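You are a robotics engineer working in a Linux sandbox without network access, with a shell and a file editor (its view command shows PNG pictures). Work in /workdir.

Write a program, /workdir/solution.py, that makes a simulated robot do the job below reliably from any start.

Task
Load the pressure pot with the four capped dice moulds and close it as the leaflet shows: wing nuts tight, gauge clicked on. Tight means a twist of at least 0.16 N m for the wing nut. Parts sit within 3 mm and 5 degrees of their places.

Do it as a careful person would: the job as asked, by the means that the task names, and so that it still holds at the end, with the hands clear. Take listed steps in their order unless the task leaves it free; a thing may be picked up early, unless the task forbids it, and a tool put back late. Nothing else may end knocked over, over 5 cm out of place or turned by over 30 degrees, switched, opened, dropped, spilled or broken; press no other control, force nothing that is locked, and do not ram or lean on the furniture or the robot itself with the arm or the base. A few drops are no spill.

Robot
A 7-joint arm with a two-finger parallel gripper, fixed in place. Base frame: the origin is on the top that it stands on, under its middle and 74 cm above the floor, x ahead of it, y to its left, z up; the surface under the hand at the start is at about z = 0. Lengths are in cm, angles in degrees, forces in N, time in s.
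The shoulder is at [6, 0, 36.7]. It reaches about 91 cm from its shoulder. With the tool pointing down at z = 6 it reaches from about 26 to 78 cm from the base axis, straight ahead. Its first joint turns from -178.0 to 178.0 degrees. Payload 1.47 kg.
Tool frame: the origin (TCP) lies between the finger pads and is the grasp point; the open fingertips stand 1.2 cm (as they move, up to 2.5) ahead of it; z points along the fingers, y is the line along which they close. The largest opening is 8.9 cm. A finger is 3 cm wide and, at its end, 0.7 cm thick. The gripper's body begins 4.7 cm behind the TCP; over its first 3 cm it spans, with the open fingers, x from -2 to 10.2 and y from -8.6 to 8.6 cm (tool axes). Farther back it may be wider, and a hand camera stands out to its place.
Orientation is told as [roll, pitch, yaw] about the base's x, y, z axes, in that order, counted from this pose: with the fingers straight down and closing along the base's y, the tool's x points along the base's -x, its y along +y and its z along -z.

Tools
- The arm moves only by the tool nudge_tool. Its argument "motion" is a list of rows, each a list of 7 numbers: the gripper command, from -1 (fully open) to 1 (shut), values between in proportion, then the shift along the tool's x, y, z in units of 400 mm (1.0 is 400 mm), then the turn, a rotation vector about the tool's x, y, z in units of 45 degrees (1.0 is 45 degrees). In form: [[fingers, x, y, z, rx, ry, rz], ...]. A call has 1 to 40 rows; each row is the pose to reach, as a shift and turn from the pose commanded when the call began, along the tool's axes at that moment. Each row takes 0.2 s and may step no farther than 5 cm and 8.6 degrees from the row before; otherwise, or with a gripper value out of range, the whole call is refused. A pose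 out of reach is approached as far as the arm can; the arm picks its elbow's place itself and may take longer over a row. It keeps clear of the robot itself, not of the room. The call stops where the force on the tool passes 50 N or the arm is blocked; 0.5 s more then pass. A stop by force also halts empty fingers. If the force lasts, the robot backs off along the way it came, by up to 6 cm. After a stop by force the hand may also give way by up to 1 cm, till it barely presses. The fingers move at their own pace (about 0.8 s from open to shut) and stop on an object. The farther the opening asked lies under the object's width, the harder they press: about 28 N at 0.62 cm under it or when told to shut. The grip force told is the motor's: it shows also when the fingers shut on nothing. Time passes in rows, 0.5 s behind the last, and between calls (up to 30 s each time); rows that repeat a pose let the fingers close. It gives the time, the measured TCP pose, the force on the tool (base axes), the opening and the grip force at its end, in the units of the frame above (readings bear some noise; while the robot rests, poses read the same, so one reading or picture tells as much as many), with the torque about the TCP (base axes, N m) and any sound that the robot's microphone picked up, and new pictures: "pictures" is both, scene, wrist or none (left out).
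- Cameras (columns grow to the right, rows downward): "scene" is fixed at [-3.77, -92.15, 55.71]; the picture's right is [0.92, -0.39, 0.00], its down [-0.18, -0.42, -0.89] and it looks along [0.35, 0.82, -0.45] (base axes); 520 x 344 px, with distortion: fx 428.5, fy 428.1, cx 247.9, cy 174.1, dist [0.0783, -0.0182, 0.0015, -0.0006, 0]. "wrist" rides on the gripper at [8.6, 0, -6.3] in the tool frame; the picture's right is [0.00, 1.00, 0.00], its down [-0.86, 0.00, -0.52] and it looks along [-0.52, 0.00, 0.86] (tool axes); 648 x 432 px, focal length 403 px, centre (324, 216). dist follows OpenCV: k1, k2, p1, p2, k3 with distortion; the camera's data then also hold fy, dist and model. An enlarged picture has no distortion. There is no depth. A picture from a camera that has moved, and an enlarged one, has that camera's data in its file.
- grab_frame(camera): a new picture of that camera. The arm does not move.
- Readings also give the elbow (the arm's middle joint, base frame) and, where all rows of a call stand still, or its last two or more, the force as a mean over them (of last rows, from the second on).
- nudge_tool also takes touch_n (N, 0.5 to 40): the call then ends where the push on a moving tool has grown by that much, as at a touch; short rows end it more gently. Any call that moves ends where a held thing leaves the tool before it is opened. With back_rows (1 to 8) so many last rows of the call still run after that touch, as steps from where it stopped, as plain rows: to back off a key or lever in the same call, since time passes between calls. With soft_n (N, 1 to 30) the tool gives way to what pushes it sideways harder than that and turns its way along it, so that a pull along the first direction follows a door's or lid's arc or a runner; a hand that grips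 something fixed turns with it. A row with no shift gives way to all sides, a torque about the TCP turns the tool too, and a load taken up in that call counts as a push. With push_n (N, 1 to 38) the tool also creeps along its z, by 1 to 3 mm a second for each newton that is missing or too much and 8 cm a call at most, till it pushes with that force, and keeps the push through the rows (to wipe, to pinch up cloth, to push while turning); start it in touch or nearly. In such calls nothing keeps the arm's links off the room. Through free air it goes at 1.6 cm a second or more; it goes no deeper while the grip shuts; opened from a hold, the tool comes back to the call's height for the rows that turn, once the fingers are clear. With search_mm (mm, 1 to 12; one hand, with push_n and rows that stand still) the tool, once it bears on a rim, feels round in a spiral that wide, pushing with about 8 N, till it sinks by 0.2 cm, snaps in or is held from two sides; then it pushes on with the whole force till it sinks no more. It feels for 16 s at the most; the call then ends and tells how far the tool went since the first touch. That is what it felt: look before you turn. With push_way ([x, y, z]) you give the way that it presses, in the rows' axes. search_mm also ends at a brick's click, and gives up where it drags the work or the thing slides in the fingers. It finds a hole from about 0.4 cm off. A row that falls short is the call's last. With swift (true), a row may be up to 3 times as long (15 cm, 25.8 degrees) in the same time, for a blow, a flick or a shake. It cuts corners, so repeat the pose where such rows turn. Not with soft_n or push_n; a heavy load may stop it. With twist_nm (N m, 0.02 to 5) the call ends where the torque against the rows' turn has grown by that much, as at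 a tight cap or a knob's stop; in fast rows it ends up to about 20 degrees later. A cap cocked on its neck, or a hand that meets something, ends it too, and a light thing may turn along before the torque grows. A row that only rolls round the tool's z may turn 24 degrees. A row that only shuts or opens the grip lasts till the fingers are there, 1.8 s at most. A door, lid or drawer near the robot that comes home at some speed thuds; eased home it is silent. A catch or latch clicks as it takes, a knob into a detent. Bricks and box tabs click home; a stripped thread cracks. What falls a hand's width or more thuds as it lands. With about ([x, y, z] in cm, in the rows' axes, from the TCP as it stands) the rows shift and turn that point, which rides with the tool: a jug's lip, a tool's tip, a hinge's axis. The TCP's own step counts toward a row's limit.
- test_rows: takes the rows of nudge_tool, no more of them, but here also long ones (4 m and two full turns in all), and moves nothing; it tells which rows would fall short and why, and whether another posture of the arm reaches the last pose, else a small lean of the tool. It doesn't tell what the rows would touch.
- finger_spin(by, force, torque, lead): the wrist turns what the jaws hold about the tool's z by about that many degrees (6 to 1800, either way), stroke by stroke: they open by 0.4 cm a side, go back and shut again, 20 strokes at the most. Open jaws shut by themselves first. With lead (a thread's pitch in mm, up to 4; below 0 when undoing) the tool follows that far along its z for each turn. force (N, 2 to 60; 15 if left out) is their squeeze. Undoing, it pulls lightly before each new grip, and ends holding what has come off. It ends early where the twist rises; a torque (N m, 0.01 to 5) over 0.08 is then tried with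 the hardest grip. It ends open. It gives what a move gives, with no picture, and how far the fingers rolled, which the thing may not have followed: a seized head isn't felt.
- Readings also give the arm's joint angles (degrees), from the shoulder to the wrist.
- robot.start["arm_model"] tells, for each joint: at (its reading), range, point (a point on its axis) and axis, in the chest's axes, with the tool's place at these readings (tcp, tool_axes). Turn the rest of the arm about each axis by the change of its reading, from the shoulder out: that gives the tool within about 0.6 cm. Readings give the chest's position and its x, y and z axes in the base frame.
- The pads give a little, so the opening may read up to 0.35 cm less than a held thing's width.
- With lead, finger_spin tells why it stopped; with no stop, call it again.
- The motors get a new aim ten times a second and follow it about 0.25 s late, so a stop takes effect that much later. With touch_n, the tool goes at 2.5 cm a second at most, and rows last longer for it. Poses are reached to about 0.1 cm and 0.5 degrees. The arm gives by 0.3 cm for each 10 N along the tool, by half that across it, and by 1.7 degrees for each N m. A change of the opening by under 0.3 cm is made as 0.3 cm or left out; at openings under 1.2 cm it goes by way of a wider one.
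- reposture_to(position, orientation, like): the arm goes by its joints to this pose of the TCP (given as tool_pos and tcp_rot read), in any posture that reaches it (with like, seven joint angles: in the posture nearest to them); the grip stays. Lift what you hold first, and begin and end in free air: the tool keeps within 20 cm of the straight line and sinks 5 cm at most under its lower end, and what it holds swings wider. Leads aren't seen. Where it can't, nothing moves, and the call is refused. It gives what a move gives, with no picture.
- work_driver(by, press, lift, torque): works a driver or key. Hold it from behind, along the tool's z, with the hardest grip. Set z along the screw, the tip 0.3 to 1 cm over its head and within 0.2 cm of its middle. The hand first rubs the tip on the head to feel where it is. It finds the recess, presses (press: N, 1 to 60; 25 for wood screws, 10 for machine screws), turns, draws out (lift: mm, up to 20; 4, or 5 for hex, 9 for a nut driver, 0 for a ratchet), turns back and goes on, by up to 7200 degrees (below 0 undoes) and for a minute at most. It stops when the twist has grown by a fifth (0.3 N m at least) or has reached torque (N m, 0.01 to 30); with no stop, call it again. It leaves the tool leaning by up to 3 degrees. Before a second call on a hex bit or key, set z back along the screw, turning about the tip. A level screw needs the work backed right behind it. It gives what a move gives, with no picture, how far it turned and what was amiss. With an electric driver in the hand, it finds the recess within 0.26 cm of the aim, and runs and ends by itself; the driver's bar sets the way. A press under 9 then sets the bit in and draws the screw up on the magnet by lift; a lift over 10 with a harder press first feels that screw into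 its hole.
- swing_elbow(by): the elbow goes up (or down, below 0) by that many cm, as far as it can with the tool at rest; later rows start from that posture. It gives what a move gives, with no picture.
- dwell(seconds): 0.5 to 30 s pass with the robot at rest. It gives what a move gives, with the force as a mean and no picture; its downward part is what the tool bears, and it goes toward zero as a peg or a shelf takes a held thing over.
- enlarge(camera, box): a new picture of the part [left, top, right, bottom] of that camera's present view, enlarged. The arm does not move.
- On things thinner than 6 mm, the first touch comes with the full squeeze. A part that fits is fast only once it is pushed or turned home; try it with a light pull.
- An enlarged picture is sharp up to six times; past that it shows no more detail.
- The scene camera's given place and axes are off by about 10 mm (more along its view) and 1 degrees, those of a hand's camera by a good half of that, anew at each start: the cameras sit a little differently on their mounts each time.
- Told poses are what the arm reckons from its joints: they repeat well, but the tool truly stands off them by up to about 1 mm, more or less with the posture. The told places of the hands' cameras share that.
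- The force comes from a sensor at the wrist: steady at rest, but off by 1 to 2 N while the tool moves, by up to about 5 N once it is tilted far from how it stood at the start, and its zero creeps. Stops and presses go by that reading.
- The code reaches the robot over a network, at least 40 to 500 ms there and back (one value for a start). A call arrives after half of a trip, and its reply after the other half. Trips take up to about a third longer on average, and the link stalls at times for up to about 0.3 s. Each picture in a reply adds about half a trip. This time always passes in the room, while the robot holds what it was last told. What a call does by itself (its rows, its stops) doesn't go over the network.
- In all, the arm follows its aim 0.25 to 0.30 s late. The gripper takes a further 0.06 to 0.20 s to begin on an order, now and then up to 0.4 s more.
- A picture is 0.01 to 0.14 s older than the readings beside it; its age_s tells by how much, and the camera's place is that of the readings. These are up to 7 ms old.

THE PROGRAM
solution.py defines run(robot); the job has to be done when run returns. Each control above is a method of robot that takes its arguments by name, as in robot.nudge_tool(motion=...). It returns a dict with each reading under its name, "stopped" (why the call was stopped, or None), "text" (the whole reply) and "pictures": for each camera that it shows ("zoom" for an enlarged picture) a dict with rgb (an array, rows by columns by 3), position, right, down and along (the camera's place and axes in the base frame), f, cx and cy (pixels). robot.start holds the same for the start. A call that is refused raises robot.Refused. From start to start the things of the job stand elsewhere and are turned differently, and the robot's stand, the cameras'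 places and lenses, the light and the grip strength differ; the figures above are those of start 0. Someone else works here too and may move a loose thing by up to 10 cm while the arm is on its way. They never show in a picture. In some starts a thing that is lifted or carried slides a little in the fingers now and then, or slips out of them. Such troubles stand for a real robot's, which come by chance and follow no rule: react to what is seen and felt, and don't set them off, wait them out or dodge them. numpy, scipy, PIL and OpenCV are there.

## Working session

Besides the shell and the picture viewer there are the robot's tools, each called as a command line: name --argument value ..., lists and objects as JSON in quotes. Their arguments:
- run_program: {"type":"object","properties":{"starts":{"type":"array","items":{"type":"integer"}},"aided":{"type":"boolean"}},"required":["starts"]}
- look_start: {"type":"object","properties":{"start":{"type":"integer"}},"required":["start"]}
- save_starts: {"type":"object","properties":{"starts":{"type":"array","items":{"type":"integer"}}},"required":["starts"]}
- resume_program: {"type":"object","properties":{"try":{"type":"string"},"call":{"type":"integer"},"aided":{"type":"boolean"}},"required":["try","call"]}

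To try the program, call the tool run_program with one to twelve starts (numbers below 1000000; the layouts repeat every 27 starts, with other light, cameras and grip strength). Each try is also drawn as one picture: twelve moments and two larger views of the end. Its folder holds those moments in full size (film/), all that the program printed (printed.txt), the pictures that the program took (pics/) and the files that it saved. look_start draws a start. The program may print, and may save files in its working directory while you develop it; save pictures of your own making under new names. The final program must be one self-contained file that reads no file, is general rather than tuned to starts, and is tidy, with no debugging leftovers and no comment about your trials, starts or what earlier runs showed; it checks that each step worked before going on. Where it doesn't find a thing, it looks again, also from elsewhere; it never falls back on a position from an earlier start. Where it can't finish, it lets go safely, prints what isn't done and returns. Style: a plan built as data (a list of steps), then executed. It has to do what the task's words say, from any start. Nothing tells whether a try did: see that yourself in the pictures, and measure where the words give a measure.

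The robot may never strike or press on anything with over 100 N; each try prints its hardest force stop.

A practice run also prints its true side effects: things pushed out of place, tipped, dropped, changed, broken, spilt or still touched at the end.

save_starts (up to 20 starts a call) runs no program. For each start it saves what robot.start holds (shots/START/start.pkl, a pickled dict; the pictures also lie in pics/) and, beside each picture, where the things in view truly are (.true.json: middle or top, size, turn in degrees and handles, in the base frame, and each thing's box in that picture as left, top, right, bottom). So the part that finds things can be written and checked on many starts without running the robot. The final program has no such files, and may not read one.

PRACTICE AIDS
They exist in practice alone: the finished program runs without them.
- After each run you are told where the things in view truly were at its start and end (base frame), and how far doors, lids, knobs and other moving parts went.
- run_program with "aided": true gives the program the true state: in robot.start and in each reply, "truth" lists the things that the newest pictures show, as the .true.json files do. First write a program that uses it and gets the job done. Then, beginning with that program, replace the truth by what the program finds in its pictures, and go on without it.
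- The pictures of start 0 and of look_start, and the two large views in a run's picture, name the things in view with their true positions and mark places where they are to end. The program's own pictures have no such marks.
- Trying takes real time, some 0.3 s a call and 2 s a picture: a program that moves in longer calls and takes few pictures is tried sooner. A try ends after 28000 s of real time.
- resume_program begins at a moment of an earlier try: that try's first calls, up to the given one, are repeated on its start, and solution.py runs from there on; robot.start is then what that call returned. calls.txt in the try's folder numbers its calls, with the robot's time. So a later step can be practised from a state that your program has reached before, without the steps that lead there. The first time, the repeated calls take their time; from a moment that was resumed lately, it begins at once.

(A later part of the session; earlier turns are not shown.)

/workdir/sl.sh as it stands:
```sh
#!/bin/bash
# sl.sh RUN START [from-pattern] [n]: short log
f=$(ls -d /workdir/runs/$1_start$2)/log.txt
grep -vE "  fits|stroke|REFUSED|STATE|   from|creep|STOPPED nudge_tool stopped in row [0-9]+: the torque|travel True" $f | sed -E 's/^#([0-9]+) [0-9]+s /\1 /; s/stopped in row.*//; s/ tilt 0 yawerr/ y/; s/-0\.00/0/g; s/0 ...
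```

run_program --starts '[2,15,20,25,26,11,17,4,6,12,14,19]' --aided true

```text
start 2: the program ran to its end; ended at 233 s after 121 calls; force stops 0; side effects: none; picture: runs/028_start2/film.png
truly, at the start (base frame, cm): mould carrier middle [22.5, 11.0, 4.2], turned -90.0 degrees; dice mould middle [18.5, 29.5, 2.5], turned 90.0 degrees; mould cap middle [34.0, 32.6, 1.9], turned -169.0 degrees; dice mould middle [18.5, 22.1, 2.5], turned 90.0 degrees; mould cap middle [34.7, 21.4, 1.9], turned 30.0 degrees; dice mould middle [38.5, 39.2, 1.5], turned 150.0 degrees; mould cap middle [45.4, 33.4, 1.9], turned 6.0 degrees; dice mould middle [26.0, 22.1, 2.5], turned 90.0 degrees; mould cap middle [44.8, -19.0, 1.9], turned 81.0 degrees; pot cover middle [39.6, -48.0, 3.5], turned -42.0 degrees; wing nut middle [11.3, -43.9, 1.1], turned -82.0 degrees; wing nut middle [9.3, -30.2, 1.1], turned 137.0 degrees; wing nut middle [15.0, -30.3, 2.1], turned -75.0 degrees; wing nut middle [19.3, -56.6, 0.7], turned -4.0 degrees; pressure gauge middle [43.7, -8.5, 2.9], turned 34.0 degrees; pressure pot middle [26.5, -10.0, 6.0], turned -90.0 degrees
truly, at the end (base frame, cm): mould carrier middle [22.5, 11.0, 4.2], turned -90.0 degrees; dice mould middle [18.5, 29.5, 2.5], turned 90.0 degrees; mould cap middle [34.0, 32.6, 1.9], turned -169.0 degrees; dice mould middle [18.5, 22.1, 2.5], turned 90.0 degrees; mould cap middle [34.7, 21.4, 1.9], turned 30.0 degrees; dice mould middle [38.5, 39.2, 1.5], turned 150.0 degrees; mould cap middle [45.4, 33.4, 1.9], turned 6.0 degrees; dice mould middle [26.0, 22.1, 2.5], turned 90.0 degrees; mould cap middle [44.8, -19.0, 1.9], turned 81.0 degrees; pot cover middle [39.6, -48.0, 3.5], turned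 -42.0 degrees; wing nut middle [11.3, -43.9, 1.1], turned -82.0 degrees; wing nut middle [9.3, -30.2, 1.1], turned 137.0 degrees; wing nut middle [15.0, -30.3, 2.1], turned -75.0 degrees; wing nut middle [29.5, -30.5, 1.8], turned 93.0 degrees; pressure gauge middle [43.7, -8.5, 2.9], turned 34.0 degrees; pressure pot middle [26.5, -10.0, 6.0], turned -90.0 degrees

start 15: the program ran to its end; ended at 437 s after 237 calls; force stops 0; side effects: none; picture: runs/028_start15/film.png
truly, at the start (base frame, cm): mould carrier middle [22.5, 11.0, 4.2], turned -90.0 degrees; mould cap middle [33.6, 28.6, 1.9], turned -1.0 degrees; mould cap middle [37.5, 22.1, 1.9], turned 90.0 degrees; dice mould middle [28.2, 26.2, 2.5], turned -86.0 degrees; mould cap middle [45.8, 35.0, 1.4], turned -77.0 degrees; dice mould middle [36.1, 35.7, 2.0], turned 99.0 degrees; pot cover middle [43.3, -47.5, 3.5], turned 90.0 degrees; wing nut middle [10.2, -29.8, 0.7], turned 98.0 degrees; wing nut middle [24.5, -25.3, 2.1], turned -96.0 degrees; wing nut middle [10.8, -22.6, 0.8], turned -85.0 degrees; wing nut middle [13.6, -50.9, 2.1], turned -144.0 degrees; pressure gauge middle [32.3, -25.2, 2.9], turned 157.0 degrees; pot leaflet middle [59.1, -9.6, 13.3], turned -89.0 degrees; pressure pot middle [26.5, -10.0, 6.0], turned -90.0 degrees; blue carrying board middle [30.0, -10.0, 0.5], turned -90.0 degrees
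truly, at the end (base frame, cm): mould carrier middle [22.5, 11.0, 4.2], turned -90.0 degrees; mould cap middle [33.6, 28.6, 1.9], turned -1.0 degrees; dice mould middle [28.2, 26.2, 2.5], turned -86.0 degrees; mould cap middle [23.8, -38.3, 1.9], turned -169.0 degrees; pot cover middle [43.3, -47.5, 3.5], turned 90.0 degrees; wing nut middle [24.5, -47.6, 1.8], turned -44.0 degrees; wing nut middle [24.5, -25.3, 2.1], turned -96.0 degrees; wing nut middle [10.8, -22.6, 0.8], turned -85.0 degrees; wing nut middle [13.6, -50.9, 2.1], turned -144.0 degrees; pressure gauge middle [32.3, -25.2, 2.9], turned 157.0 degrees; pressure pot middle [26.5, -10.0, 6.0], turned -90.0 degrees; blue carrying board middle [30.0, -10.0, 0.5], turned -90.0 degrees; pot leaflet middle [59.1, -9.6, 13.3], turned -89.0 degrees

start 20: the program ran to its end; ended at 482 s after 309 calls; force stops 0; side effects: none; picture: runs/028_start20/film.png
truly, at the start (base frame, cm): mould carrier middle [22.5, 21.0, 4.2], turned -90.0 degrees; mould cap middle [38.4, 41.1, 1.9], turned 173.0 degrees; dice mould middle [18.5, 32.1, 2.5], turned 90.0 degrees; mould cap middle [38.6, 27.0, 1.9], turned 161.0 degrees; dice mould middle [32.0, 32.2, 2.5], turned 91.0 degrees; mould cap middle [47.9, 33.7, 1.5], turned -41.0 degrees; dice mould middle [26.0, 32.1, 2.5], turned 90.0 degrees; pot cover middle [39.4, -39.2, 3.5], turned -122.0 degrees; wing nut middle [18.9, -15.8, 2.1], turned -71.0 degrees; wing nut middle [12.0, -14.7, 1.6], turned -173.0 degrees; wing nut middle [9.9, -33.1, 0.7], turned -101.0 degrees; wing nut middle [10.9, -43.8, 0.8], turned -90.0 degrees; pressure gauge middle [32.0, -20.0, 2.9], turned -35.0 degrees; pot leaflet middle [59.9, -2.0, 13.3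], turned -91.0 degrees
truly, at the end (base frame, cm): mould carrier middle [22.5, 21.0, 4.2], turned -90.0 degrees; dice mould middle [18.5, 32.1, 2.5], turned 90.0 degrees; mould cap middle [38.6, 27.0, 1.9], turned 161.0 degrees; mould cap middle [22.4, -28.2, 1.9], turned 145.0 degrees; pot cover middle [39.4, -39.2, 3.5], turned -122.0 degrees; wing nut middle [40.5, -13.2, 2.1], turned -157.0 degrees; wing nut middle [10.9, -44.2, 0.8], turned -89.0 degrees; pressure gauge middle [32.0, -20.0, 2.9], turned -35.0 degrees; pressure pot middle [26.5, 0.0, 6.0], turned -90.0 degrees

start 25: the program ran to its end; ended at 245 s after 159 calls; force stops 0; side effects: none; picture: runs/028_start25/film.png
truly, at the start (base frame, cm): mould carrier middle [22.5, 11.0, 4.2], turned -90.0 degrees; dice mould middle [18.5, 29.5, 2.5], turned 90.0 degrees; mould cap middle [32.3, 35.5, 1.1], turned 136.0 degrees; dice mould middle [18.5, 22.1, 2.5], turned 90.0 degrees; mould cap middle [34.8, 15.2, 1.9], turned -89.0 degrees; dice mould middle [28.3, 26.3, 2.5], turned 12.0 degrees; mould cap middle [44.2, 28.0, 1.9], turned 93.0 degrees; dice mould middle [38.5, 20.9, 2.5], turned -80.0 degrees; mould cap middle [41.6, -15.0, 1.9], turned 15.0 degrees; pot cover middle [43.9, -45.3, 3.5], turned 169.0 degrees; wing nut middle [10.7, -48.3, 0.8], turned -95.0 degrees; wing nut middle [9.1, -33.8, 1.1], turned -22.0 degrees; wing nut middle [11.2, -38.8, 1.1], turned 172.0 degrees; wing nut middle [18.2, -50.5, 2.1], turned -30.0 degrees; pressure gauge middle [42.2, -7.2, 2.9], turned 61.0 degrees; pressure pot middle [26.5, -10.0, 6.0], turned -90.0 degrees
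truly, at the end (base frame, cm): mould cap middle [28.1, -31.0, 1.9], turned 46.0 degrees; mould cap middle [34.8, 15.2, 1.9], turned -89.0 degrees; mould cap middle [44.2, 28.0, 1.9], turned 93.0 degrees; dice mould middle [38.5, 20.9, 2.5], turned -80.0 degrees; mould cap middle [41.6, -15.0, 1.9], turned 15.0 degrees; pot cover middle [43.9, -45.3, 3.5], turned 169.0 degrees; wing nut middle [10.6, -49.0, 0.8], turned -95.0 degrees; wing nut middle [9.1, -33.8, 1.1], turned -22.0 degrees; wing nut middle [11.2, -38.8, 1.1], turned 172.0 degrees; wing nut middle [18.2, -50.5, 2.1], turned -30.0 degrees; pressure gauge middle [42.2, -7.2, 2.9], turned 61.0 degrees; pressure pot middle [26.5, -10.0, 6.0], turned -90.0 degrees; blue carrying board middle [30.0, -10.0, 0.5], turned -90.0 degrees

start 26: the program ran to its end; ended at 217 s after 120 calls; force stops 0; side effects: none; picture: runs/028_start26/film.png
truly, at the start (base frame, cm): mould carrier middle [22.5, 41.0, 4.2], turned -90.0 degrees; mould cap middle [36.9, 61.8, 1.9], turned 96.0 degrees; dice mould middle [18.5, 52.1, 2.5], turned 90.0 degrees; mould cap middle [35.5, 53.8, 1.9], turned -73.0 degrees; dice mould middle [26.0, 59.5, 2.5], turned 90.0 degrees; mould cap middle [46.7, 51.5, 1.9], turned 80.0 degrees; dice mould middle [32.1, 68.8, 1.5], turned 172.0 degrees; mould cap middle [44.8, 40.4, 1.9], turned 59.0 degrees; pot cover middle [41.2, -18.2, 3.5], turned -109.0 degrees; wing nut middle [9.1, -15.2, 1.1], turned -39.0 degrees; wing nut middle [25.0, 2.0, 2.1], turned -62.0 degrees; wing nut middle [23.4, -25.9, 0.7], turned 15.0 degrees; pressure gauge middle [41.6, 27.6, 2.9], turned -2.0 degrees; pressure pot middle [26.5, 20.0, 6.0], turned -90.0 degrees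; pot leaflet middle [59.1, 19.8, 13.3], turned -88.0 degrees; blue carrying board middle [30.0, 20.0, 0.5], turned -90.0 degrees
truly, at the end (base frame, cm): mould carrier middle [22.5, 41.0, 4.2], turned -90.0 degrees; mould cap middle [36.9, 61.8, 1.9], turned 96.0 degrees; dice mould middle [18.5, 52.1, 2.5], turned 90.0 degrees; mould cap middle [35.5, 53.8, 1.9], turned -73.0 degrees; dice mould middle [26.0, 59.5, 2.5], turned 90.0 degrees; mould cap middle [46.7, 51.5, 1.9], turned 80.0 degrees; dice mould middle [32.1, 68.8, 1.5], turned 172.0 degrees; mould cap middle [44.8, 40.4, 1.9], turned 59.0 degrees; pot cover middle [41.2, -18.2, 3.5], turned -109.0 degrees; wing nut middle [16.7, 6.2, 2.1], turned -106.0 degrees; wing nut middle [9.1, -15.2, 1.1], turned -39.0 degrees; wing nut middle [25.0, 2.0, 2.1], turned -62.0 degrees; wing nut middle [40.0, 2.8, 1.8], turned 95.0 degrees; pressure gauge middle [41.6, 27.6, 2.9], turned -2.0 degrees; pot leaflet middle [59.1, 19.8, 13.3], turned -88.0 degrees; blue carrying board middle [30.0, 20.0, 0.5], turned -90.0 degrees

start 11: the program ran to its end; ended at 177 s after 98 calls; force stops 0; side effects: none; picture: runs/028_start11/film.png
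truly, at the start (base frame, cm): mould carrier middle [22.5, 11.0, 4.2], turned -90.0 degrees; mould cap middle [33.5, 38.4, 0.9], turned -170.0 degrees; dice mould middle [18.5, 22.1, 2.5], turned 90.0 degrees; mould cap middle [37.5, 22.1, 1.9], turned 90.0 degrees; dice mould middle [38.9, 31.6, 2.5], turned 82.0 degrees; mould cap middle [44.4, 24.7, 1.9], turned 47.0 degrees; dice mould middle [30.2, 22.3, 2.5], turned -77.0 degrees; mould cap middle [43.9, 4.8, 1.9], turned 178.0 degrees; pot cover middle [35.0, -42.5, 3.5], turned -90.0 degrees; wing nut middle [9.1, -29.9, 1.1], turned 99.0 degrees; wing nut middle [8.9, -46.8, 1.1], turned -85.0 degrees; wing nut middle [19.0, -24.1, 2.1], turned 14.0 degrees; wing nut middle [12.7, -54.5, 1.5], turned -104.0 degrees; pressure gauge middle [41.6, -12.9, 2.9], turned -101.0 degrees; pressure pot middle [26.5, -10.0, 6.0], turned -90.0 degrees; pot leaflet middle [58.8, -10.2, 13.3], turned -89.0 degrees
truly, at the end (base frame, cm): mould carrier middle [22.5, 11.0, 4.2], turned -90.0 degrees; mould cap middle [33.5, 38.4, 0.9], turned -170.0 degrees; dice mould middle [18.5, 22.1, 2.5], turned 90.0 degrees; dice mould middle [30.2, 22.3, 2.5], turned -77.0 degrees; mould cap middle [43.9, 4.8, 1.9], turned 178.0 degrees; pot cover middle [35.0, -42.5, 3.5], turned -90.0 degrees; wing nut middle [9.1, -29.9, 1.1], turned 99.0 degrees; wing nut middle [8.9, -46.8, 1.1], turned -85.0 degrees; wing nut middle [19.0, -24.1, 2.1], turned 14.0 degrees; wing nut middle [16.2, -38.2, 2.1], turned -180.0 degrees; pressure gauge middle [41.6, -12.9, 2.9], turned -101.0 degrees; pressure pot middle [26.5, -10.0, 6.0], turned -90.0 degrees; blue carrying board middle [30.0, -10.0, 0.5], turned -90.0 degrees

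start 17: the program ran to its end; ended at 263 s after 147 calls; force stops 0; side effects: none; picture: runs/028_start17/film.png
truly, at the start (base frame, cm): mould carrier middle [22.5, 11.0, 4.2], turned -90.0 degrees; dice mould middle [18.5, 29.5, 2.5], turned 90.0 degrees; mould cap middle [33.7, 29.4, 1.9], turned 40.0 degrees; dice mould middle [18.5, 22.1, 2.5], turned 90.0 degrees; mould cap middle [37.5, 22.1, 1.9], turned 90.0 degrees; dice mould middle [32.1, 39.5, 1.5], turned 43.0 degrees; mould cap middle [46.5, 15.8, 1.9], turned 173.0 degrees; dice mould middle [26.0, 22.1, 2.5], turned 90.0 degrees; mould cap middle [40.2, -3.1, 1.9], turned -93.0 degrees; pot cover middle [37.3, -48.9, 3.5], turned 30.0 degrees; wing nut middle [20.3, -24.4, 2.1], turned 13.0 degrees; wing nut middle [11.4, -36.2, 1.1], turned -86.0 degrees; wing nut middle [11.5, -46.2, 1.2], turned 2.0 degrees; wing nut middle [12.0, -51.0, 1.5], turned 167.0 degrees; pressure gauge middle [33.9, -24.1, 2.9], turned 4.0 degrees; pot leaflet middle [59.2, -11.0, 13.3], turned -92.0 degrees
truly, at the end (base frame, cm): mould carrier middle [22.5, 11.0, 4.2], turned -90.0 degrees; dice mould middle [18.5, 29.5, 2.5], turned 90.0 degrees; dice mould middle [18.5, 22.1, 2.5], turned 90.0 degrees; dice mould middle [32.1, 39.5, 1.5], turned 43.0 degrees; mould cap middle [46.5, 15.8, 1.9], turned 173.0 degrees; dice mould middle [26.0, 22.1, 2.5], turned 90.0 degrees; mould cap middle [40.2, -3.1, 1.9], turned -93.0 degrees; pot cover middle [37.3, -48.9, 3.5], turned 30.0 degrees; wing nut middle [11.4, -36.2, 1.1], turned -86.0 degrees; wing nut middle [23.9, -33.9, 2.1], turned -71.0 degrees; wing nut middle [16.4, -48.8, 2.1], turned 0.0 degrees; pressure gauge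 middle [33.9, -24.1, 2.9], turned 4.0 degrees; pressure pot middle [26.5, -10.0, 6.0], turned -90.0 degrees; blue carrying board middle [30.0, -10.0, 0.5], turned -90.0 degrees

start 4: the program ran to its end; ended at 173 s after 101 calls; force stops 0; side effects: none; picture: runs/028_start4/film.png
truly, at the start (base frame, cm): mould carrier middle [22.5, 11.0, 4.2], turned -90.0 degrees; dice mould middle [18.5, 29.5, 2.5], turned 90.0 degrees; mould cap middle [34.4, 26.8, 1.9], turned 126.0 degrees; dice mould middle [18.5, 22.1, 2.5], turned 90.0 degrees; mould cap middle [33.1, 36.5, 0.9], turned 91.0 degrees; dice mould middle [26.0, 29.5, 2.5], turned 90.0 degrees; mould cap middle [40.6, 34.8, 1.5], turned 41.0 degrees; dice mould middle [26.0, 22.1, 2.5], turned 90.0 degrees; mould cap middle [41.6, -16.2, 1.9], turned -30.0 degrees; pot cover middle [39.4, -49.4, 3.5], turned 16.0 degrees; wing nut middle [9.4, -46.5, 1.1], turned -110.0 degrees; wing nut middle [15.0, -41.2, 2.1], turned -57.0 degrees; wing nut middle [22.4, -50.2, 2.1], turned -84.0 degrees; pressure gauge middle [42.2, -0.9, 2.9], turned -112.0 degrees; pot leaflet middle [59.1, -11.2, 13.3], turned -88.0 degrees; pressure pot middle [26.5, -10.0, 6.0], turned -90.0 degrees
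truly, at the end (base frame, cm): mould carrier middle [22.5, 11.0, 4.2], turned -90.0 degrees; dice mould middle [18.5, 29.5, 2.5], turned 90.0 degrees; mould cap middle [34.4, 26.8, 1.9], turned 126.0 degrees; dice mould middle [18.5, 22.1, 2.5], turned 90.0 degrees; mould cap middle [33.1, 36.5, 0.9], turned 91.0 degrees; dice mould middle [26.0, 29.5, 2.5], turned 90.0 degrees; mould cap middle [39.0, 15.6, 1.9], turned 175.0 degrees; dice mould middle [26.0, 22.1, 2.5], turned 90.0 degrees; pot cover middle [39.4, -49.4, 3.5], turned 16.0 degrees; wing nut middle [9.4, -46.5, 1.1], turned -110.0 degrees; wing nut middle [15.0, -41.2, 2.1], turned -57.0 degrees; wing nut middle [22.4, -50.2, 2.1], turned -84.0 degrees; pressure gauge middle [42.2, -0.9, 2.9], turned -112.0 degrees; pressure pot middle [26.5, -10.0, 6.0], turned -90.0 degrees; blue carrying board middle [30.0, -10.0, 0.5], turned -90.0 degrees; pot leaflet middle [59.1, -11.2, 13.3], turned -88.0 degrees

start 6: the program ran to its end; ended at 226 s after 144 calls; force stops 0; side effects: none; picture: runs/028_start6/film.png
truly, at the start (base frame, cm): mould carrier middle [22.5, 11.0, 4.2], turned -90.0 degrees; dice mould middle [18.5, 29.5, 2.5], turned 90.0 degrees; mould cap middle [34.0, 31.7, 1.9], turned -113.0 degrees; dice mould middle [18.5, 22.1, 2.5], turned 90.0 degrees; mould cap middle [34.5, 23.7, 1.9], turned -16.0 degrees; dice mould middle [26.0, 29.5, 2.5], turned 90.0 degrees; mould cap middle [48.5, 20.3, 1.3], turned -3.0 degrees; dice mould middle [26.6, 23.1, 2.5], turned 59.0 degrees; mould cap middle [42.2, -4.3, 1.9], turned 125.0 degrees; pot cover middle [38.9, -49.6, 3.5], turned -150.0 degrees; wing nut middle [15.4, -31.5, 2.1], turned 65.0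 degrees; wing nut middle [8.2, -37.2, 1.1], turned -104.0 degrees; wing nut middle [8.6, -23.9, 1.1], turned -102.0 degrees; wing nut middle [11.7, -52.1, 1.2], turned -143.0 degrees; pressure gauge middle [27.2, -27.1, 2.9], turned -171.0 degrees; pressure pot middle [26.5, -10.0, 6.0], turned -90.0 degrees
truly, at the end (base frame, cm): mould carrier middle [22.5, 11.0, 4.2], turned -90.0 degrees; dice mould middle [18.5, 29.5, 2.5], turned 90.0 degrees; mould cap middle [34.0, 31.7, 1.9], turned -113.0 degrees; dice mould middle [18.5, 22.1, 2.5], turned 90.0 degrees; mould cap middle [34.5, 23.7, 1.9], turned -16.0 degrees; dice mould middle [26.0, 29.5, 2.5], turned 90.0 degrees; dice mould middle [26.6, 23.1, 2.5], turned 59.0 degrees; mould cap middle [42.2, -4.3, 1.9], turned 125.0 degrees; pot cover middle [38.9, -49.6, 3.5], turned -150.0 degrees; wing nut middle [15.4, -31.5, 2.1], turned 65.0 degrees; wing nut middle [8.2, -37.2, 1.1], turned -104.0 degrees; wing nut middle [8.6, -23.9, 1.1], turned -102.0 degrees; wing nut middle [16.7, -49.9, 2.1], turned 73.0 degrees; pressure gauge middle [27.2, -27.1, 2.9], turned -171.0 degrees; pressure pot middle [26.5, -10.0, 6.0], turned -90.0 degrees; blue carrying board middle [30.0, -10.0, 0.5], turned -90.0 degrees

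start 12: the program ran to its end; ended at 176 s after 103 calls; force stops 0; side effects: none; picture: runs/028_start12/film.png
truly, at the start (base frame, cm): mould carrier middle [22.5, 11.0, 4.2], turned -90.0 degrees; dice mould middle [18.5, 29.5, 2.5], turned 90.0 degrees; mould cap middle [38.3, 35.2, 1.4], turned -138.0 degrees; dice mould middle [18.5, 22.1, 2.5], turned 90.0 degrees; mould cap middle [36.9, 20.1, 1.9], turned -42.0 degrees; dice mould middle [26.0, 29.5, 2.5], turned 90.0 degrees; mould cap middle [40.8, 13.9, 1.9], turned -178.0 degrees; dice mould middle [26.0, 22.1, 2.5], turned 90.0 degrees; mould cap middle [42.0, -3.9, 1.9], turned -166.0 degrees; pot cover middle [39.8, -47.3, 3.5], turned 104.0 degrees; wing nut middle [19.2, -42.0, 2.1], turned -19.0 degrees; wing nut middle [17.8, -47.0, 2.1], turned -162.0 degrees; wing nut middle [10.0, -47.4, 1.1], turned 129.0 degrees; wing nut middle [17.7, -52.3, 2.1], turned 75.0 degrees; pressure gauge middle [43.2, -11.0, 2.9], turned 24.0 degrees; pressure pot middle [26.5, -10.0, 6.0], turned -90.0 degrees
truly, at the end (base frame, cm): mould carrier middle [22.5, 11.0, 4.2], turned -90.0 degrees; dice mould middle [18.5, 29.5, 2.5], turned 90.0 degrees; mould cap middle [27.0, -30.8, 1.9], turned 137.0 degrees; dice mould middle [18.5, 22.1, 2.5], turned 90.0 degrees; dice mould middle [26.0, 29.5, 2.5], turned 90.0 degrees; dice mould middle [26.0, 22.1, 2.5], turned 90.0 degrees; mould cap middle [42.0, -3.9, 1.9], turned -166.0 degrees; pot cover middle [39.8, -47.3, 3.5], turned 104.0 degrees; wing nut middle [19.2, -42.0, 2.1], turned -19.0 degrees; wing nut middle [17.8, -47.0, 2.1], turned -162.0 degrees; wing nut middle [10.0, -47.4, 1.1], turned 129.0 degrees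; wing nut middle [17.7, -52.3, 2.1], turned 75.0 degrees; pressure gauge middle [43.2, -11.0, 2.9], turned 24.0 degrees; pressure pot middle [26.5, -10.0, 6.0], turned -90.0 degrees; blue carrying board middle [30.0, -10.0, 0.5], turned -90.0 degrees; pot leaflet middle [58.8, -9.8, 13.3], turned -89.0 degrees

start 14: the program ran to its end; ended at 307 s after 196 calls; force stops 0; side effects: none; picture: runs/028_start14/film.png
truly, at the start (base frame, cm): mould carrier middle [22.5, 11.0, 4.2], turned -90.0 degrees; mould cap middle [35.4, 32.3, 1.9], turned 117.0 degrees; dice mould middle [18.5, 22.1, 2.5], turned 90.0 degrees; mould cap middle [37.5, 22.1, 1.9], turned 90.0 degrees; dice mould middle [25.9, 25.3, 2.5], turned 2.0 degrees; mould cap middle [48.3, 19.3, 1.4], turned -152.0 degrees; dice mould middle [32.5, 38.7, 1.5], turned 102.0 degrees; mould cap middle [37.9, 12.1, 1.9], turned 57.0 degrees; pot cover middle [37.3, -48.2, 3.5], turned 115.0 degrees; wing nut middle [11.5, -35.4, 1.2], turned -148.0 degrees; wing nut middle [11.7, -45.4, 1.3], turned 177.0 degrees; wing nut middle [14.7, -24.5, 2.1], turned -21.0 degrees; wing nut middle [26.3, -28.0, 2.1], turned 40.0 degrees; pressure gauge middle [43.7, -4.8, 2.9], turned -106.0 degrees; pot leaflet middle [58.5, -10.0, 13.3], turned -90.0 degrees; pressure pot middle [26.5, -10.0, 6.0], turned -90.0 degrees
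truly, at the end (base frame, cm): mould carrier middle [22.5, 11.0, 4.2], turned -90.0 degrees; dice mould middle [18.5, 22.1, 2.5], turned 90.0 degrees; mould cap middle [37.5, 22.1, 1.9], turned 90.0 degrees; dice mould middle [25.9, 25.3, 2.5], turned 2.0 degrees; mould cap middle [39.0, -26.1, 1.9], turned -124.0 degrees; dice mould middle [32.5, 38.7, 1.5], turned 102.0 degrees; pot cover middle [37.3, -48.2, 3.5], turned 115.0 degrees; wing nut middle [16.6, -50.0, 2.1], turned -71.0 degrees; wing nut middle [14.7, -24.5, 2.1], turned -21.0 degrees; wing nut middle [26.3, -28.0, 2.1], turned 40.0 degrees; pressure gauge middle [43.7, -4.8, 2.9], turned -106.0 degrees; pressure pot middle [26.5, -10.0, 6.0], turned -90.0 degrees; blue carrying board middle [30.0, -10.0, 0.5], turned -90.0 degrees

start 19: the program ran to its end; ended at 256 s after 149 calls; force stops 0; side effects: none; picture: runs/028_start19/film.png
truly, at the start (base frame, cm): mould carrier middle [22.5, 11.0, 4.2], turned -90.0 degrees; dice mould middle [18.5, 29.5, 2.5], turned 90.0 degrees; mould cap middle [35.7, 39.2, 0.9], turned 79.0 degrees; dice mould middle [18.5, 22.1, 2.5], turned 90.0 degrees; mould cap middle [38.3, 18.0, 1.9], turned 54.0 degrees; dice mould middle [30.4, 25.1, 2.5], turned 46.0 degrees; mould cap middle [48.1, 26.2, 1.4], turned -78.0 degrees; dice mould middle [38.0, 28.1, 2.5], turned 113.0 degrees; mould cap middle [34.6, -26.9, 1.9], turned 115.0 degrees; pot cover middle [36.9, -51.5, 3.5], turned -172.0 degrees; wing nut middle [21.1, -29.9, 2.1], turned 62.0 degrees; wing nut middle [11.7, -25.9, 1.3], turned 31.0 degrees; wing nut middle [10.9, -48.2, 1.1], turned 100.0 degrees; wing nut middle [16.9, -52.5, 2.1], turned -58.0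 degrees; pressure gauge middle [42.6, -4.8, 2.9], turned 68.0 degrees; pot leaflet middle [58.5, -10.0, 13.3], turned -90.0 degrees
truly, at the end (base frame, cm): mould carrier middle [22.5, 11.0, 4.2], turned -90.0 degrees; dice mould middle [18.5, 29.5, 2.5], turned 90.0 degrees; mould cap middle [35.7, 39.2, 0.9], turned 79.0 degrees; dice mould middle [18.5, 22.1, 2.5], turned 90.0 degrees; dice mould middle [30.4, 25.1, 2.5], turned 46.0 degrees; mould cap middle [34.6, -26.9, 1.9], turned 115.0 degrees; pot cover middle [36.9, -51.5, 3.5], turned -172.0 degrees; wing nut middle [21.1, -29.9, 2.1], turned 62.0 degrees; wing nut middle [22.9, -39.3, 2.1], turned -107.0 degrees; wing nut middle [10.9, -48.2, 1.1], turned 100.0 degrees; wing nut middle [16.9, -52.5, 2.1], turned -58.0 degrees; pressure pot middle [26.5, -10.0, 6.0], turned -90.0 degrees; blue carrying board middle [30.0, -10.0, 0.5], turned -90.0 degrees
```

```bash
cd /workdir; for s in 2 15 20 25 26; do echo "#### $s"; ./sl.sh 028 $s "pot" 200 170 | grep -E "pot |=====|inspect|REGR|TROUB|SLI|UP|NO |HARD|GONE|STOP|grip " | sed -E 's/moved.*mount.*\| err/err/'; done
```

```text
#### 2
43 pot [26.54 -10 1.00] -89.84 .80 err [.04 0 -.05] y .16
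51 pot [26.55 -10 1.00] -89.85 .79 err [.05 0 -.05] y .15
59 HARD wing nut [19.3, -56.6, .7] 121 1
59 ===== wing nut
68 inspect wing nut 2 [19.43 -56.56 .73] tilt 121.00 score .61 | err [.13 .04 .03] tilt 121 yawerr .53
68 REGRASP 4.00 pick 1.00 put 30 res 90 cpu 4.37
79 grip 4.00 27.60 [-.49 -.03 .05] [-.06 .06 .03]
104 inspect wing nut 2 [29.52 -30.50 1.84] tilt 90 score .76 | err [.12 0 .04] tilt 90 yawerr -.87
104 REGRASP 3.95 pick .07 put 65.00 res 25.00 cpu 2.53
112 grip 3.32 5.70 [.01 -.49 4.40] [-.08 -.10 .28]
113 TROUBLE the jaws did not close on it
121 inspect wing nut 2 [29.54 -30.47 1.84] tilt 90 score .61 | err [.04 .03 .04] tilt 90 yawerr -.03
121 NO GRASP
#### 15
47 pot [26.49 -9.99 1.00] -89.96 .83 err [-.01 .01 -.05] y .04
53 pot [26.50 -9.99 1.00] -89.99 .80 err [0 .01 -.05] y .01
61 HARD mould cap [45.8, 35.0, 1.4] 33 1
61 HARD dice mould [36.1, 35.7, 2.0] 19 1
61 HARD wing nut [10.2, -29.8, .7] 121 1
61 HARD wing nut [10.8, -22.6, .8] 90 1
61 ===== cap
68 inspect cap 2 [45.77 35.01 1.36] tilt 33.52 score .83 | err [-.03 .01 -.04] tilt 33 yawerr 0
68 REGRASP 4.00 pick 28.52 put 5.00 res 0 cpu 2.70
84 grip 3.81 17.30 [-.26 .24 -.05] [.02 0 -.01]
110 inspect cap 2 [23.73 -38.26 1.90] tilt 0 score .83 | err [-.07 .04 0] y 0
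110 UP after 1
110 ===== mould
123 inspect mould 2 [36.04 35.70 1.94] tilt 18.52 score .86 | err [-.06 0 -.06] tilt 19 yawerr .02
123 REGRASP 4.00 pick 18.52 put 0 res 0 cpu 2.65
138 grip 3.85 20.90 [-.22 .08 .08] [0 -.04 .04]
163 inspect mould 2 [42.16 29.62 2.50] tilt 0 score .88 | err [-.04 .02 0] y .10
163 UP after 1
163 ===== wing nut
175 inspect wing nut 2 [10.22 -29.75 .73] tilt 121.00 score .76 | err [.02 .05 .03] tilt 121 yawerr .38
175 REGRASP 4.00 pick 1.00 put 30 res 90 cpu 3.22
183 grip 4.00 27.90 [-.41 .32 -.19] [-.03 0 0]
207 inspect wing nut 2 [24.44 -47.72 1.84] tilt 90 score .62 | err [-.06 -.02 .04] tilt 90 yawerr 1.37
207 REGRASP 3.95 pick .07 put 65.00 res 25.00 cpu 2.39
220 grip 3.26 3.90 [-.31 -.56 2.97] [.03 -.16 .31]
221 TROUBLE the jaws did not close on it
229 inspect wing nut 2 [24.43 -47.69 1.66] tilt 92.38 score .76 | err [-.07 -.09 -.14] tilt 90 yawerr .50
229 NO GRASP
229 ===== wing nut
237 inspect wing nut 2 [10.84 -22.56 .84] tilt 90 score .75 | err [.04 .04 .04] tilt 90 yawerr -.03
237 NO GRASP
#### 20
47 pot [26.49 .03 1.00] -90.10 .83 err [-.01 .03 -.05] y -.10
53 pot [26.49 .03 1.00] -90.08 .80 err [-.01 .03 -.05] y -.08
62 HARD mould cap [47.9, 33.7, 1.5] 38 1
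62 HARD wing nut [12.0, -14.7, 1.6] 51 1
62 HARD wing nut [9.9, -33.1, .7] 121 1
62 HARD wing nut [10.9, -43.8, .8] 90 1
62 ===== cap
71 inspect cap 2 [47.88 33.78 1.59] tilt 37.80 score .76 | err [-.02 .08 .09] tilt 38 yawerr 0
71 REGRASP 4.00 pick 32.80 put 5.00 res 0 cpu 2.60
83 grip 3.83 13.60 [.05 -.34 -.07] [.03 -.05 -.03]
112 inspect cap 2 [22.35 -28.24 1.90] tilt 0 score .87 | err [-.05 -.04 0] y 0
112 UP after 1
112 ===== wing nut
120 inspect wing nut 2 [12.09 -14.68 1.57] tilt 51.22 score .82 | err [.09 .02 -.03] tilt 51 yawerr -1.08
120 REGRASP .38 pick 29.02 put 55.00 res 25.00 cpu 5.47
154 TROUBLE there is no way to it
173 inspect wing nut 2 [12.05 -14.63 1.55] tilt 50.78 score .78 | err [.05 .07 -.05] tilt 51 yawerr -.76
173 REGRASP .38 pick 19.67 put 39.00 res 31.00 cpu 6.21
197 TROUBLE there is no way to it
204 inspect wing nut 2 [12.12 -14.65 1.57] tilt 51.02 score .81 | err [.12 .05 -.03] tilt 51 yawerr -.92
204 NO GRASP
204 ===== wing nut
212 inspect wing nut 2 [9.87 -33.05 .73] tilt 121.00 score .78 | err [-.03 .05 .03] tilt 121 yawerr .39
212 REGRASP 4.00 pick 1.00 put 30 res 90 cpu 2.58
222 grip 3.99 22.50 [-.18 -.25 .47] [0 -.03 .01]
244 inspect wing nut 2 [41.47 -13.41 1.84] tilt 90 score .74 | err [-.03 -.01 .04] tilt 90 yawerr .26
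244 REGRASP 3.95 pick 10 put 69.00 res 31.00 cpu 3.60
254 grip 3.93 17.70 [.43 .51 .39] [-.02 0 .06]
281 inspect wing nut 2 [40.47 -13.24 2.10] tilt 0 score .72 | err [-.03 -.04 0] y .19
281 UP after 2
281 ===== wing nut
288 inspect wing nut 2 [10.88 -43.76 .84] tilt 90 score .68 | err [-.02 .04 .04] tilt 90 yawerr -1.35
288 REGRASP 3.95 pick .07 put 65.00 res 25.00 cpu 1.86
298 grip 3.27 4.20 [-.04 .54 3.67] [.04 .14 .30]
299 TROUBLE the jaws did not close on it
309 inspect wing nut 2 [10.84 -44.21 .84] tilt 90 score .68 | err [-.06 -.01 .04] tilt 90 yawerr -.81
309 NO GRASP
#### 25
42 pot [26.47 -9.99 1.00] -90.07 .82 err [-.03 .01 -.05] y -.07
50 pot [26.47 -9.99 1.00] -90 .80 err [-.03 .01 -.05] y 0
58 HARD mould cap [32.3, 35.5, 1.1] 9 1
58 HARD wing nut [10.7, -48.3, .8] 90 1
58 ===== cap
65 inspect cap 2 [32.26 35.51 .97] tilt 8.61 score .76 | err [-.04 .01 -.13] tilt 9 yawerr 0
65 REGRASP 4.00 pick 21.41 put 30 res 0 cpu 3.48
81 grip 3.87 16.00 [.08 .03 .06] [-.02 0 .03]
109 inspect cap 2 [28.01 -30.95 1.90] tilt 0 score .75 | err [-.09 .05 0] y 0
109 UP after 1
109 ===== wing nut
116 inspect wing nut 2 [10.62 -48.28 .84] tilt 90 score .64 | err [-.08 .02 .04] tilt 90 yawerr -.71
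116 REGRASP 3.95 pick .07 put 65.00 res 25.00 cpu 2.61
129 grip 3.37 4.00 [.25 .58 3.77] [.02 .10 .22]
130 TROUBLE the jaws did not close on it
138 inspect wing nut 2 [10.61 -48.64 .84] tilt 90 score .67 | err [.01 .06 .04] tilt 90 yawerr .09
138 REGRASP 3.95 pick .07 put 65.00 res 25.00 cpu 2.10
150 grip 3.37 2.70 [.09 .75 3.24] [.02 .10 .23]
151 TROUBLE the jaws did not close on it
159 inspect wing nut 2 [10.62 -48.90 .84] tilt 90 score .64 | err [.02 .10 .04] tilt 90 yawerr -.01
159 NO GRASP
#### 26
45 pot [26.48 19.99 1.00] -89.97 .82 err [-.02 -.01 -.05] y .03
51 pot [26.49 19.99 1.00] -89.94 .79 err [-.01 -.01 -.05] y .06
58 HARD wing nut [23.4, -25.9, .7] 121 1
58 ===== wing nut
66 inspect wing nut 2 [23.35 -25.95 .73] tilt 121.00 score .72 | err [-.05 -.05 .03] tilt 121 yawerr .30
66 REGRASP 4.00 pick 1.00 put 30 res 90 cpu 4.14
74 grip 4.00 27.70 [-.03 .01 -.06] [.04 -.01 0]
97 inspect wing nut 2 [39.90 2.44 1.84] tilt 90 score .69 | err [0 -.06 .04] tilt 90 yawerr .08
97 REGRASP 3.95 pick .07 put 65.00 res 25.00 cpu 2.43
110 grip 3.27 7.10 [-.39 -1.25 6.17] [-.14 .04 .32]
111 TROUBLE the jaws did not close on it
120 inspect wing nut 2 [40 2.84 1.84] tilt 90 score .73 | err [0 .04 .04] tilt 90 yawerr -.16
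120 NO GRASP
```

```bash
cd /workdir && for s in 11 17 4 6 12 14 19; do echo "#### $s"; ./sl.sh 028 $s "HARD" 200 170 | grep -E "inspect|REGR|TROUB|SLI|UP|NO |HARD|GONE|STOP|SHORT" ; done; grep -A45 "===== wing" runs/028_start20/log.txt | head -48 | cut -c1-260
```

```text
#### 11
57 HARD wing nut [12.7, -54.5, 1.5] 49 1
66 inspect wing nut 2 [12.71 -54.40 1.47] tilt 48.79 score .75 | err [.01 .10 -.03] tilt 49 yawerr -.86
66 REGRASP .38 pick 30.24 put 20 res 0 cpu 3.77
87 SLID | err [.02 .02 -.07] tilt 1 yawerr -.73
98 inspect wing nut 2 [16.21 -38.14 2.10] tilt 0 score .75 | err [.01 .06 0] y -.24
98 UP after 1
#### 17
57 HARD wing nut [11.5, -46.2, 1.2] 11 1
57 HARD wing nut [12.0, -51.0, 1.5] 47 1
67 inspect wing nut 2 [11.52 -46.24 1.15] tilt 11.00 score .74 | err [.02 -.04 -.05] tilt 11 yawerr .06
67 REGRASP 3.95 pick 11.00 put 0 res 0 cpu 3.19
101 inspect wing nut 2 [23.86 -33.92 2.10] tilt 0 score .74 | err [-.04 -.02 0] y .41
101 UP after 1
108 inspect wing nut 2 [12.01 -51.01 1.44] tilt 46.83 score .76 | err [.01 -.01 -.06] tilt 47 yawerr 1.06
108 REGRASP .38 pick 27.20 put 20 res 0 cpu 2.28
135 SLID | err [.08 -.01 -.10] tilt 1 yawerr -.01
147 inspect wing nut 2 [16.43 -48.84 1.96] tilt .37 score .76 | err [.03 -.04 -.14] y -.12
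147 UP after 1
#### 4
62 HARD mould cap [40.6, 34.8, 1.5] 41 1
69 inspect cap 2 [40.71 34.82 1.22] tilt 44.40 score .55 | err [.11 .02 -.28] tilt 41 yawerr 0
69 REGRASP 4.00 pick 7.39 put 40 res 0 cpu 3.91
101 inspect cap 2 [39.07 15.55 1.90] tilt 0 score .92 | err [.07 -.05 0] y 0
101 UP after 1
#### 6
59 HARD mould cap [48.5, 20.3, 1.3] 25 1
59 HARD wing nut [11.7, -52.1, 1.2] 10 1
67 inspect cap 2 [48.44 20.38 1.22] tilt 23.92 score .73 | err [-.06 .08 -.08] tilt 25 yawerr 0
67 REGRASP 4.00 pick 26.23 put 50 res 0 cpu 4.10
89 SLID | err [-.03 -.10 -.25] tilt 1 yawerr 0
101 inspect cap 2 [39.25 13.45 1.90] tilt 0 score .82 | err [.05 .05 0] y 0
101 UP after 1
109 inspect wing nut 2 [11.72 -52.10 1.14] tilt 10.39 score .72 | err [.02 0 -.06] tilt 10 yawerr -.03
109 REGRASP 3.95 pick 10.39 put 0 res 0 cpu 2.04
144 inspect wing nut 2 [16.74 -49.83 2.10] tilt 0 score .65 | err [.04 .07 0] y .18
144 UP after 1
#### 12
60 HARD mould cap [38.3, 35.2, 1.4] 29 1
67 inspect cap 2 [38.24 35.18 1.45] tilt 29.34 score .76 | err [-.06 -.02 .05] tilt 29 yawerr 0
67 REGRASP 4.00 pick 24.34 put 5.00 res 0 cpu 2.16
103 inspect cap 2 [26.99 -30.79 1.90] tilt 0 score .63 | err [-.01 .01 0] y 0
103 UP after 1
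#### 14
52 HARD mould cap [48.3, 19.3, 1.4] 26 1
52 HARD wing nut [11.5, -35.4, 1.2] 8 1
52 HARD wing nut [11.7, -45.4, 1.3] 19 1
59 inspect cap 2 [48.28 19.35 1.33] tilt 26.30 score .85 | err [-.02 .05 -.07] tilt 26 yawerr 0
59 REGRASP 4.00 pick 14.99 put 15.00 res 0 cpu 4.96
77 TROUBLE there is no way to its place
81 TROUBLE there is no way to its place
112 inspect cap 2 [39.01 -26.11 1.90] tilt 0 score .86 | err [.01 -.01 0] y 0
112 UP after 2
119 inspect wing nut 2 [11.57 -35.41 1.18] tilt 7.61 score .64 | err [.07 -.01 -.02] tilt 8 yawerr -3.11
119 REGRASP 3.95 pick 7.61 put 0 res 0 cpu 1.39
157 inspect wing nut 2 [16.58 -36.46 2.10] tilt 0 score .69 | err [-.02 .04 0] y -.64
157 UP after 1
164 inspect wing nut 2 [11.76 -45.41 1.24] tilt 19.17 score .75 | err [.06 -.01 -.06] tilt 19 yawerr .04
164 REGRASP 3.95 pick 16.17 put 5.00 res 0 cpu 2.33
196 inspect wing nut 2 [16.66 -49.96 2.10] tilt 0 score .77 | err [.06 .04 0] y .22
196 UP after 1
#### 19
53 HARD mould cap [48.1, 26.2, 1.4] 29 1
53 HARD wing nut [11.7, -25.9, 1.3] 14 1
60 inspect cap 2 [48.15 26.22 1.41] tilt 29.54 score .82 | err [.05 .02 .01] tilt 29 yawerr 0
60 REGRASP 4.00 pick 24.54 put 5.00 res 0 cpu 1.78
107 inspect cap 2 [39.31 5.69 1.90] tilt 0 score .78 | err [.01 -.01 0] y 0
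107 UP after 1
116 inspect wing nut 2 [11.74 -25.90 1.27] tilt 14.51 score .76 | err [.04 0 -.03] tilt 14 yawerr -.09
116 REGRASP 3.95 pick 14.51 put 0 res 0 cpu 2.29
149 inspect wing nut 2 [22.90 -39.36 2.10] tilt 0 score .78 | err [0 -.06 0] y .53
149 UP after 1
#112 339s ===== wing nut
#120 355s   fits [(0.01, 0.31, 9), (0.3, 0.23, 0), (0.82, 0.82, 51), (0.28, 0.21, 0), (0.34, 0.27, 0)]
#120 355s inspect wing nut 2 [12.09 -14.68 1.57] tilt 51.22 score 0.82 | err [0.09 0.02 -0.03] tilt 51 yawerr -1.08
#120 361s REGRASP 0.38 pick 29.02 put 55.00 res 25.00 cpu 5.47
#125 374s REFUSED reposture_to it found no way there; nothing moved
#125 374s    from [47.00 39.00 -95.00 145.00 -129.00 -34.00 -41.00] [29.53 -20.82 17.01] to [27.00 51.00 -66.00 145.00 -141.00 -41.00 -75.00] [16.39 -14.13 9.41]
#127 375s REFUSED reposture_to it found no way there; nothing moved
#127 375s    from [36.00 44.00 -80.00 145.00 -136.00 -38.00 -58.00] [23.31 -17.86 12.38] to [27.00 51.00 -66.00 145.00 -141.00 -41.00 -75.00] [16.39 -14.13 9.41]
#129 376s REFUSED reposture_to it found no way there; nothing moved
#129 376s    from [31.00 46.00 -72.00 144.00 -140.00 -39.00 -64.00] [19.90 -16.13 10.63] to [27.00 51.00 -66.00 145.00 -141.00 -41.00 -75.00] [16.39 -14.13 9.41]
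#131 377s REFUSED reposture_to it found no way there; nothing moved
#131 377s    from [29.00 49.00 -68.00 144.00 -141.00 -40.00 -70.00] [18.17 -15.17 9.98] to [27.00 51.00 -66.00 145.00 -141.00 -41.00 -75.00] [16.39 -14.13 9.41]
#131 377s   travel False 4 [29, 49, -68, 144, -141, -40, -70] [18, -15, 10]
#139 390s REFUSED reposture_to it found no way there; nothing moved
#139 390s    from [-27.00 18.00 3.00 139.00 129.00 -42.00 -26.00] [23.45 -26.31 16.27] to [-40.00 29.00 18.00 144.00 144.00 -40.00 12.00] [16.39 -14.13 9.41]
#141 392s REFUSED reposture_to it found no way there; nothing moved
#141 392s    from [-33.00 24.00 11.00 142.00 136.00 -41.00 -7.00] [19.85 -20.55 12.09] to [-40.00 29.00 18.00 144.00 144.00 -40.00 12.00] [16.39 -14.13 9.41]
#143 393s REFUSED reposture_to it found no way there; nothing moved
#143 393s    from [-37.00 26.00 15.00 143.00 140.00 -41.00 3.00] [18.07 -17.40 10.55] to [-40.00 29.00 18.00 144.00 144.00 -40.00 12.00] [16.39 -14.13 9.41]
#145 394s REFUSED reposture_to it found no way there; nothing moved
#145 394s    from [-36.00 28.00 15.00 144.00 143.00 -40.00 6.00] [17.16 -15.77 9.88] to [-40.00 29.00 18.00 144.00 144.00 -40.00 12.00] [16.39 -14.13 9.41]
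#145 394s   travel False 4 [-36, 28, 15, 144, 143, -40, 6] [17, -16, 10]
#148 398s REFUSED reposture_to it found no way there; nothing moved
#148 398s    from [-33.00 12.00 32.00 154.00 120.00 -58.00 8.00] [22.60 -20.36 21.35] to [-60.00 35.00 40.00 147.00 130.00 -48.00 27.00] [16.39 -14.13 9.41]
#150 399s REFUSED reposture_to it found no way there; nothing moved
#150 399s    from [-45.00 24.00 35.00 150.00 125.00 -52.00 18.00] [18.68 -18.22 14.80] to [-60.00 35.00 40.00 147.00 130.00 -48.00 27.00] [16.39 -14.13 9.41]
#152 400s REFUSED reposture_to it found no way there; nothing moved
#152 400s    from [-52.00 29.00 37.00 149.00 128.00 -50.00 22.00] [17.34 -16.33 11.92] to [-60.00 35.00 40.00 147.00 130.00 -48.00 27.00] [16.39 -14.13 9.41]
#152 400s   travel False 2 [-52, 29, 37, 149, 128, -50, 22] [17, -16, 12]
#153 402s   travel False None [-52, 28, 37, 149, 128, -49, 22] [17, -16, 12]
#154 404s TROUBLE there is no way to it
#157 408s REFUSED reposture_to it found no way there; nothing moved
#157 408s    from [-70.00 2.00 34.00 161.00 82.00 -7.00 -6.00] [25.84 -26.65 12.91] to [-100.00 -25.00 42.00 176.00 29.00 36.00 -27.00] [12.62 -18.04 12.22]
#159 409s REFUSED reposture_to it found no way there; nothing moved
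#159 409s    from [-84.00 -11.00 37.00 169.00 52.00 14.00 -13.00] [22.53 -24.11 13.21] to [-100.00 -25.00 42.00 176.00 29.00 36.00 -27.00] [12.62 -18.04 12.22]
#161 409s REFUSED reposture_to it found no way there; nothing moved
#161 409s    from [-90.00 -18.00 38.00 173.00 39.00 24.00 -20.00] [18.31 -21.42 12.60] to [-100.00 -25.00 42.00 176.00 29.00 36.00 -27.00] [12.62 -18.04 12.22]
#163 410s REFUSED reposture_to it found no way there; nothing moved
#163 410s    from [-93.00 -21.00 37.00 175.00 32.00 29.00 -22.00] [15.60 -19.84 12.30] to [-100.00 -25.00 42.00 176.00 29.00 36.00 -27.00] [12.62 -18.04 12.22]
#163 410s   travel False 1 [-93, -21, 37, 175, 32, 29, -22] [16, -20, 12]
#173 423s   fits [(0.78, 0.78, 51), (0.31, 0.24, 0), (0.35, 0.28, 0)]
#173 423s inspect wing nut 2 [12.05 -14.63 1.55] tilt 50.78 score 0.78 | err [0.05 0.07 -0.05] tilt 51 yawerr -0.76
#173 429s REGRASP 0.38 pick 19.67 put 39.00 res 31.00 cpu 6.21
#175 434s REFUSED reposture_to it found no way there; nothing moved
#175 434s    from [70.00 42.00 -89.00 167.00 44.00 48.00 -68.00] [17.46 -15.23 10.94] to [80.00 49.00 -85.00 174.00 63.00 47.00 -75.00] [15.81 -14.03 9.64]
#177 435s REFUSED reposture_to it found no way there; nothing moved
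--
#204 468s ===== wing nut
```

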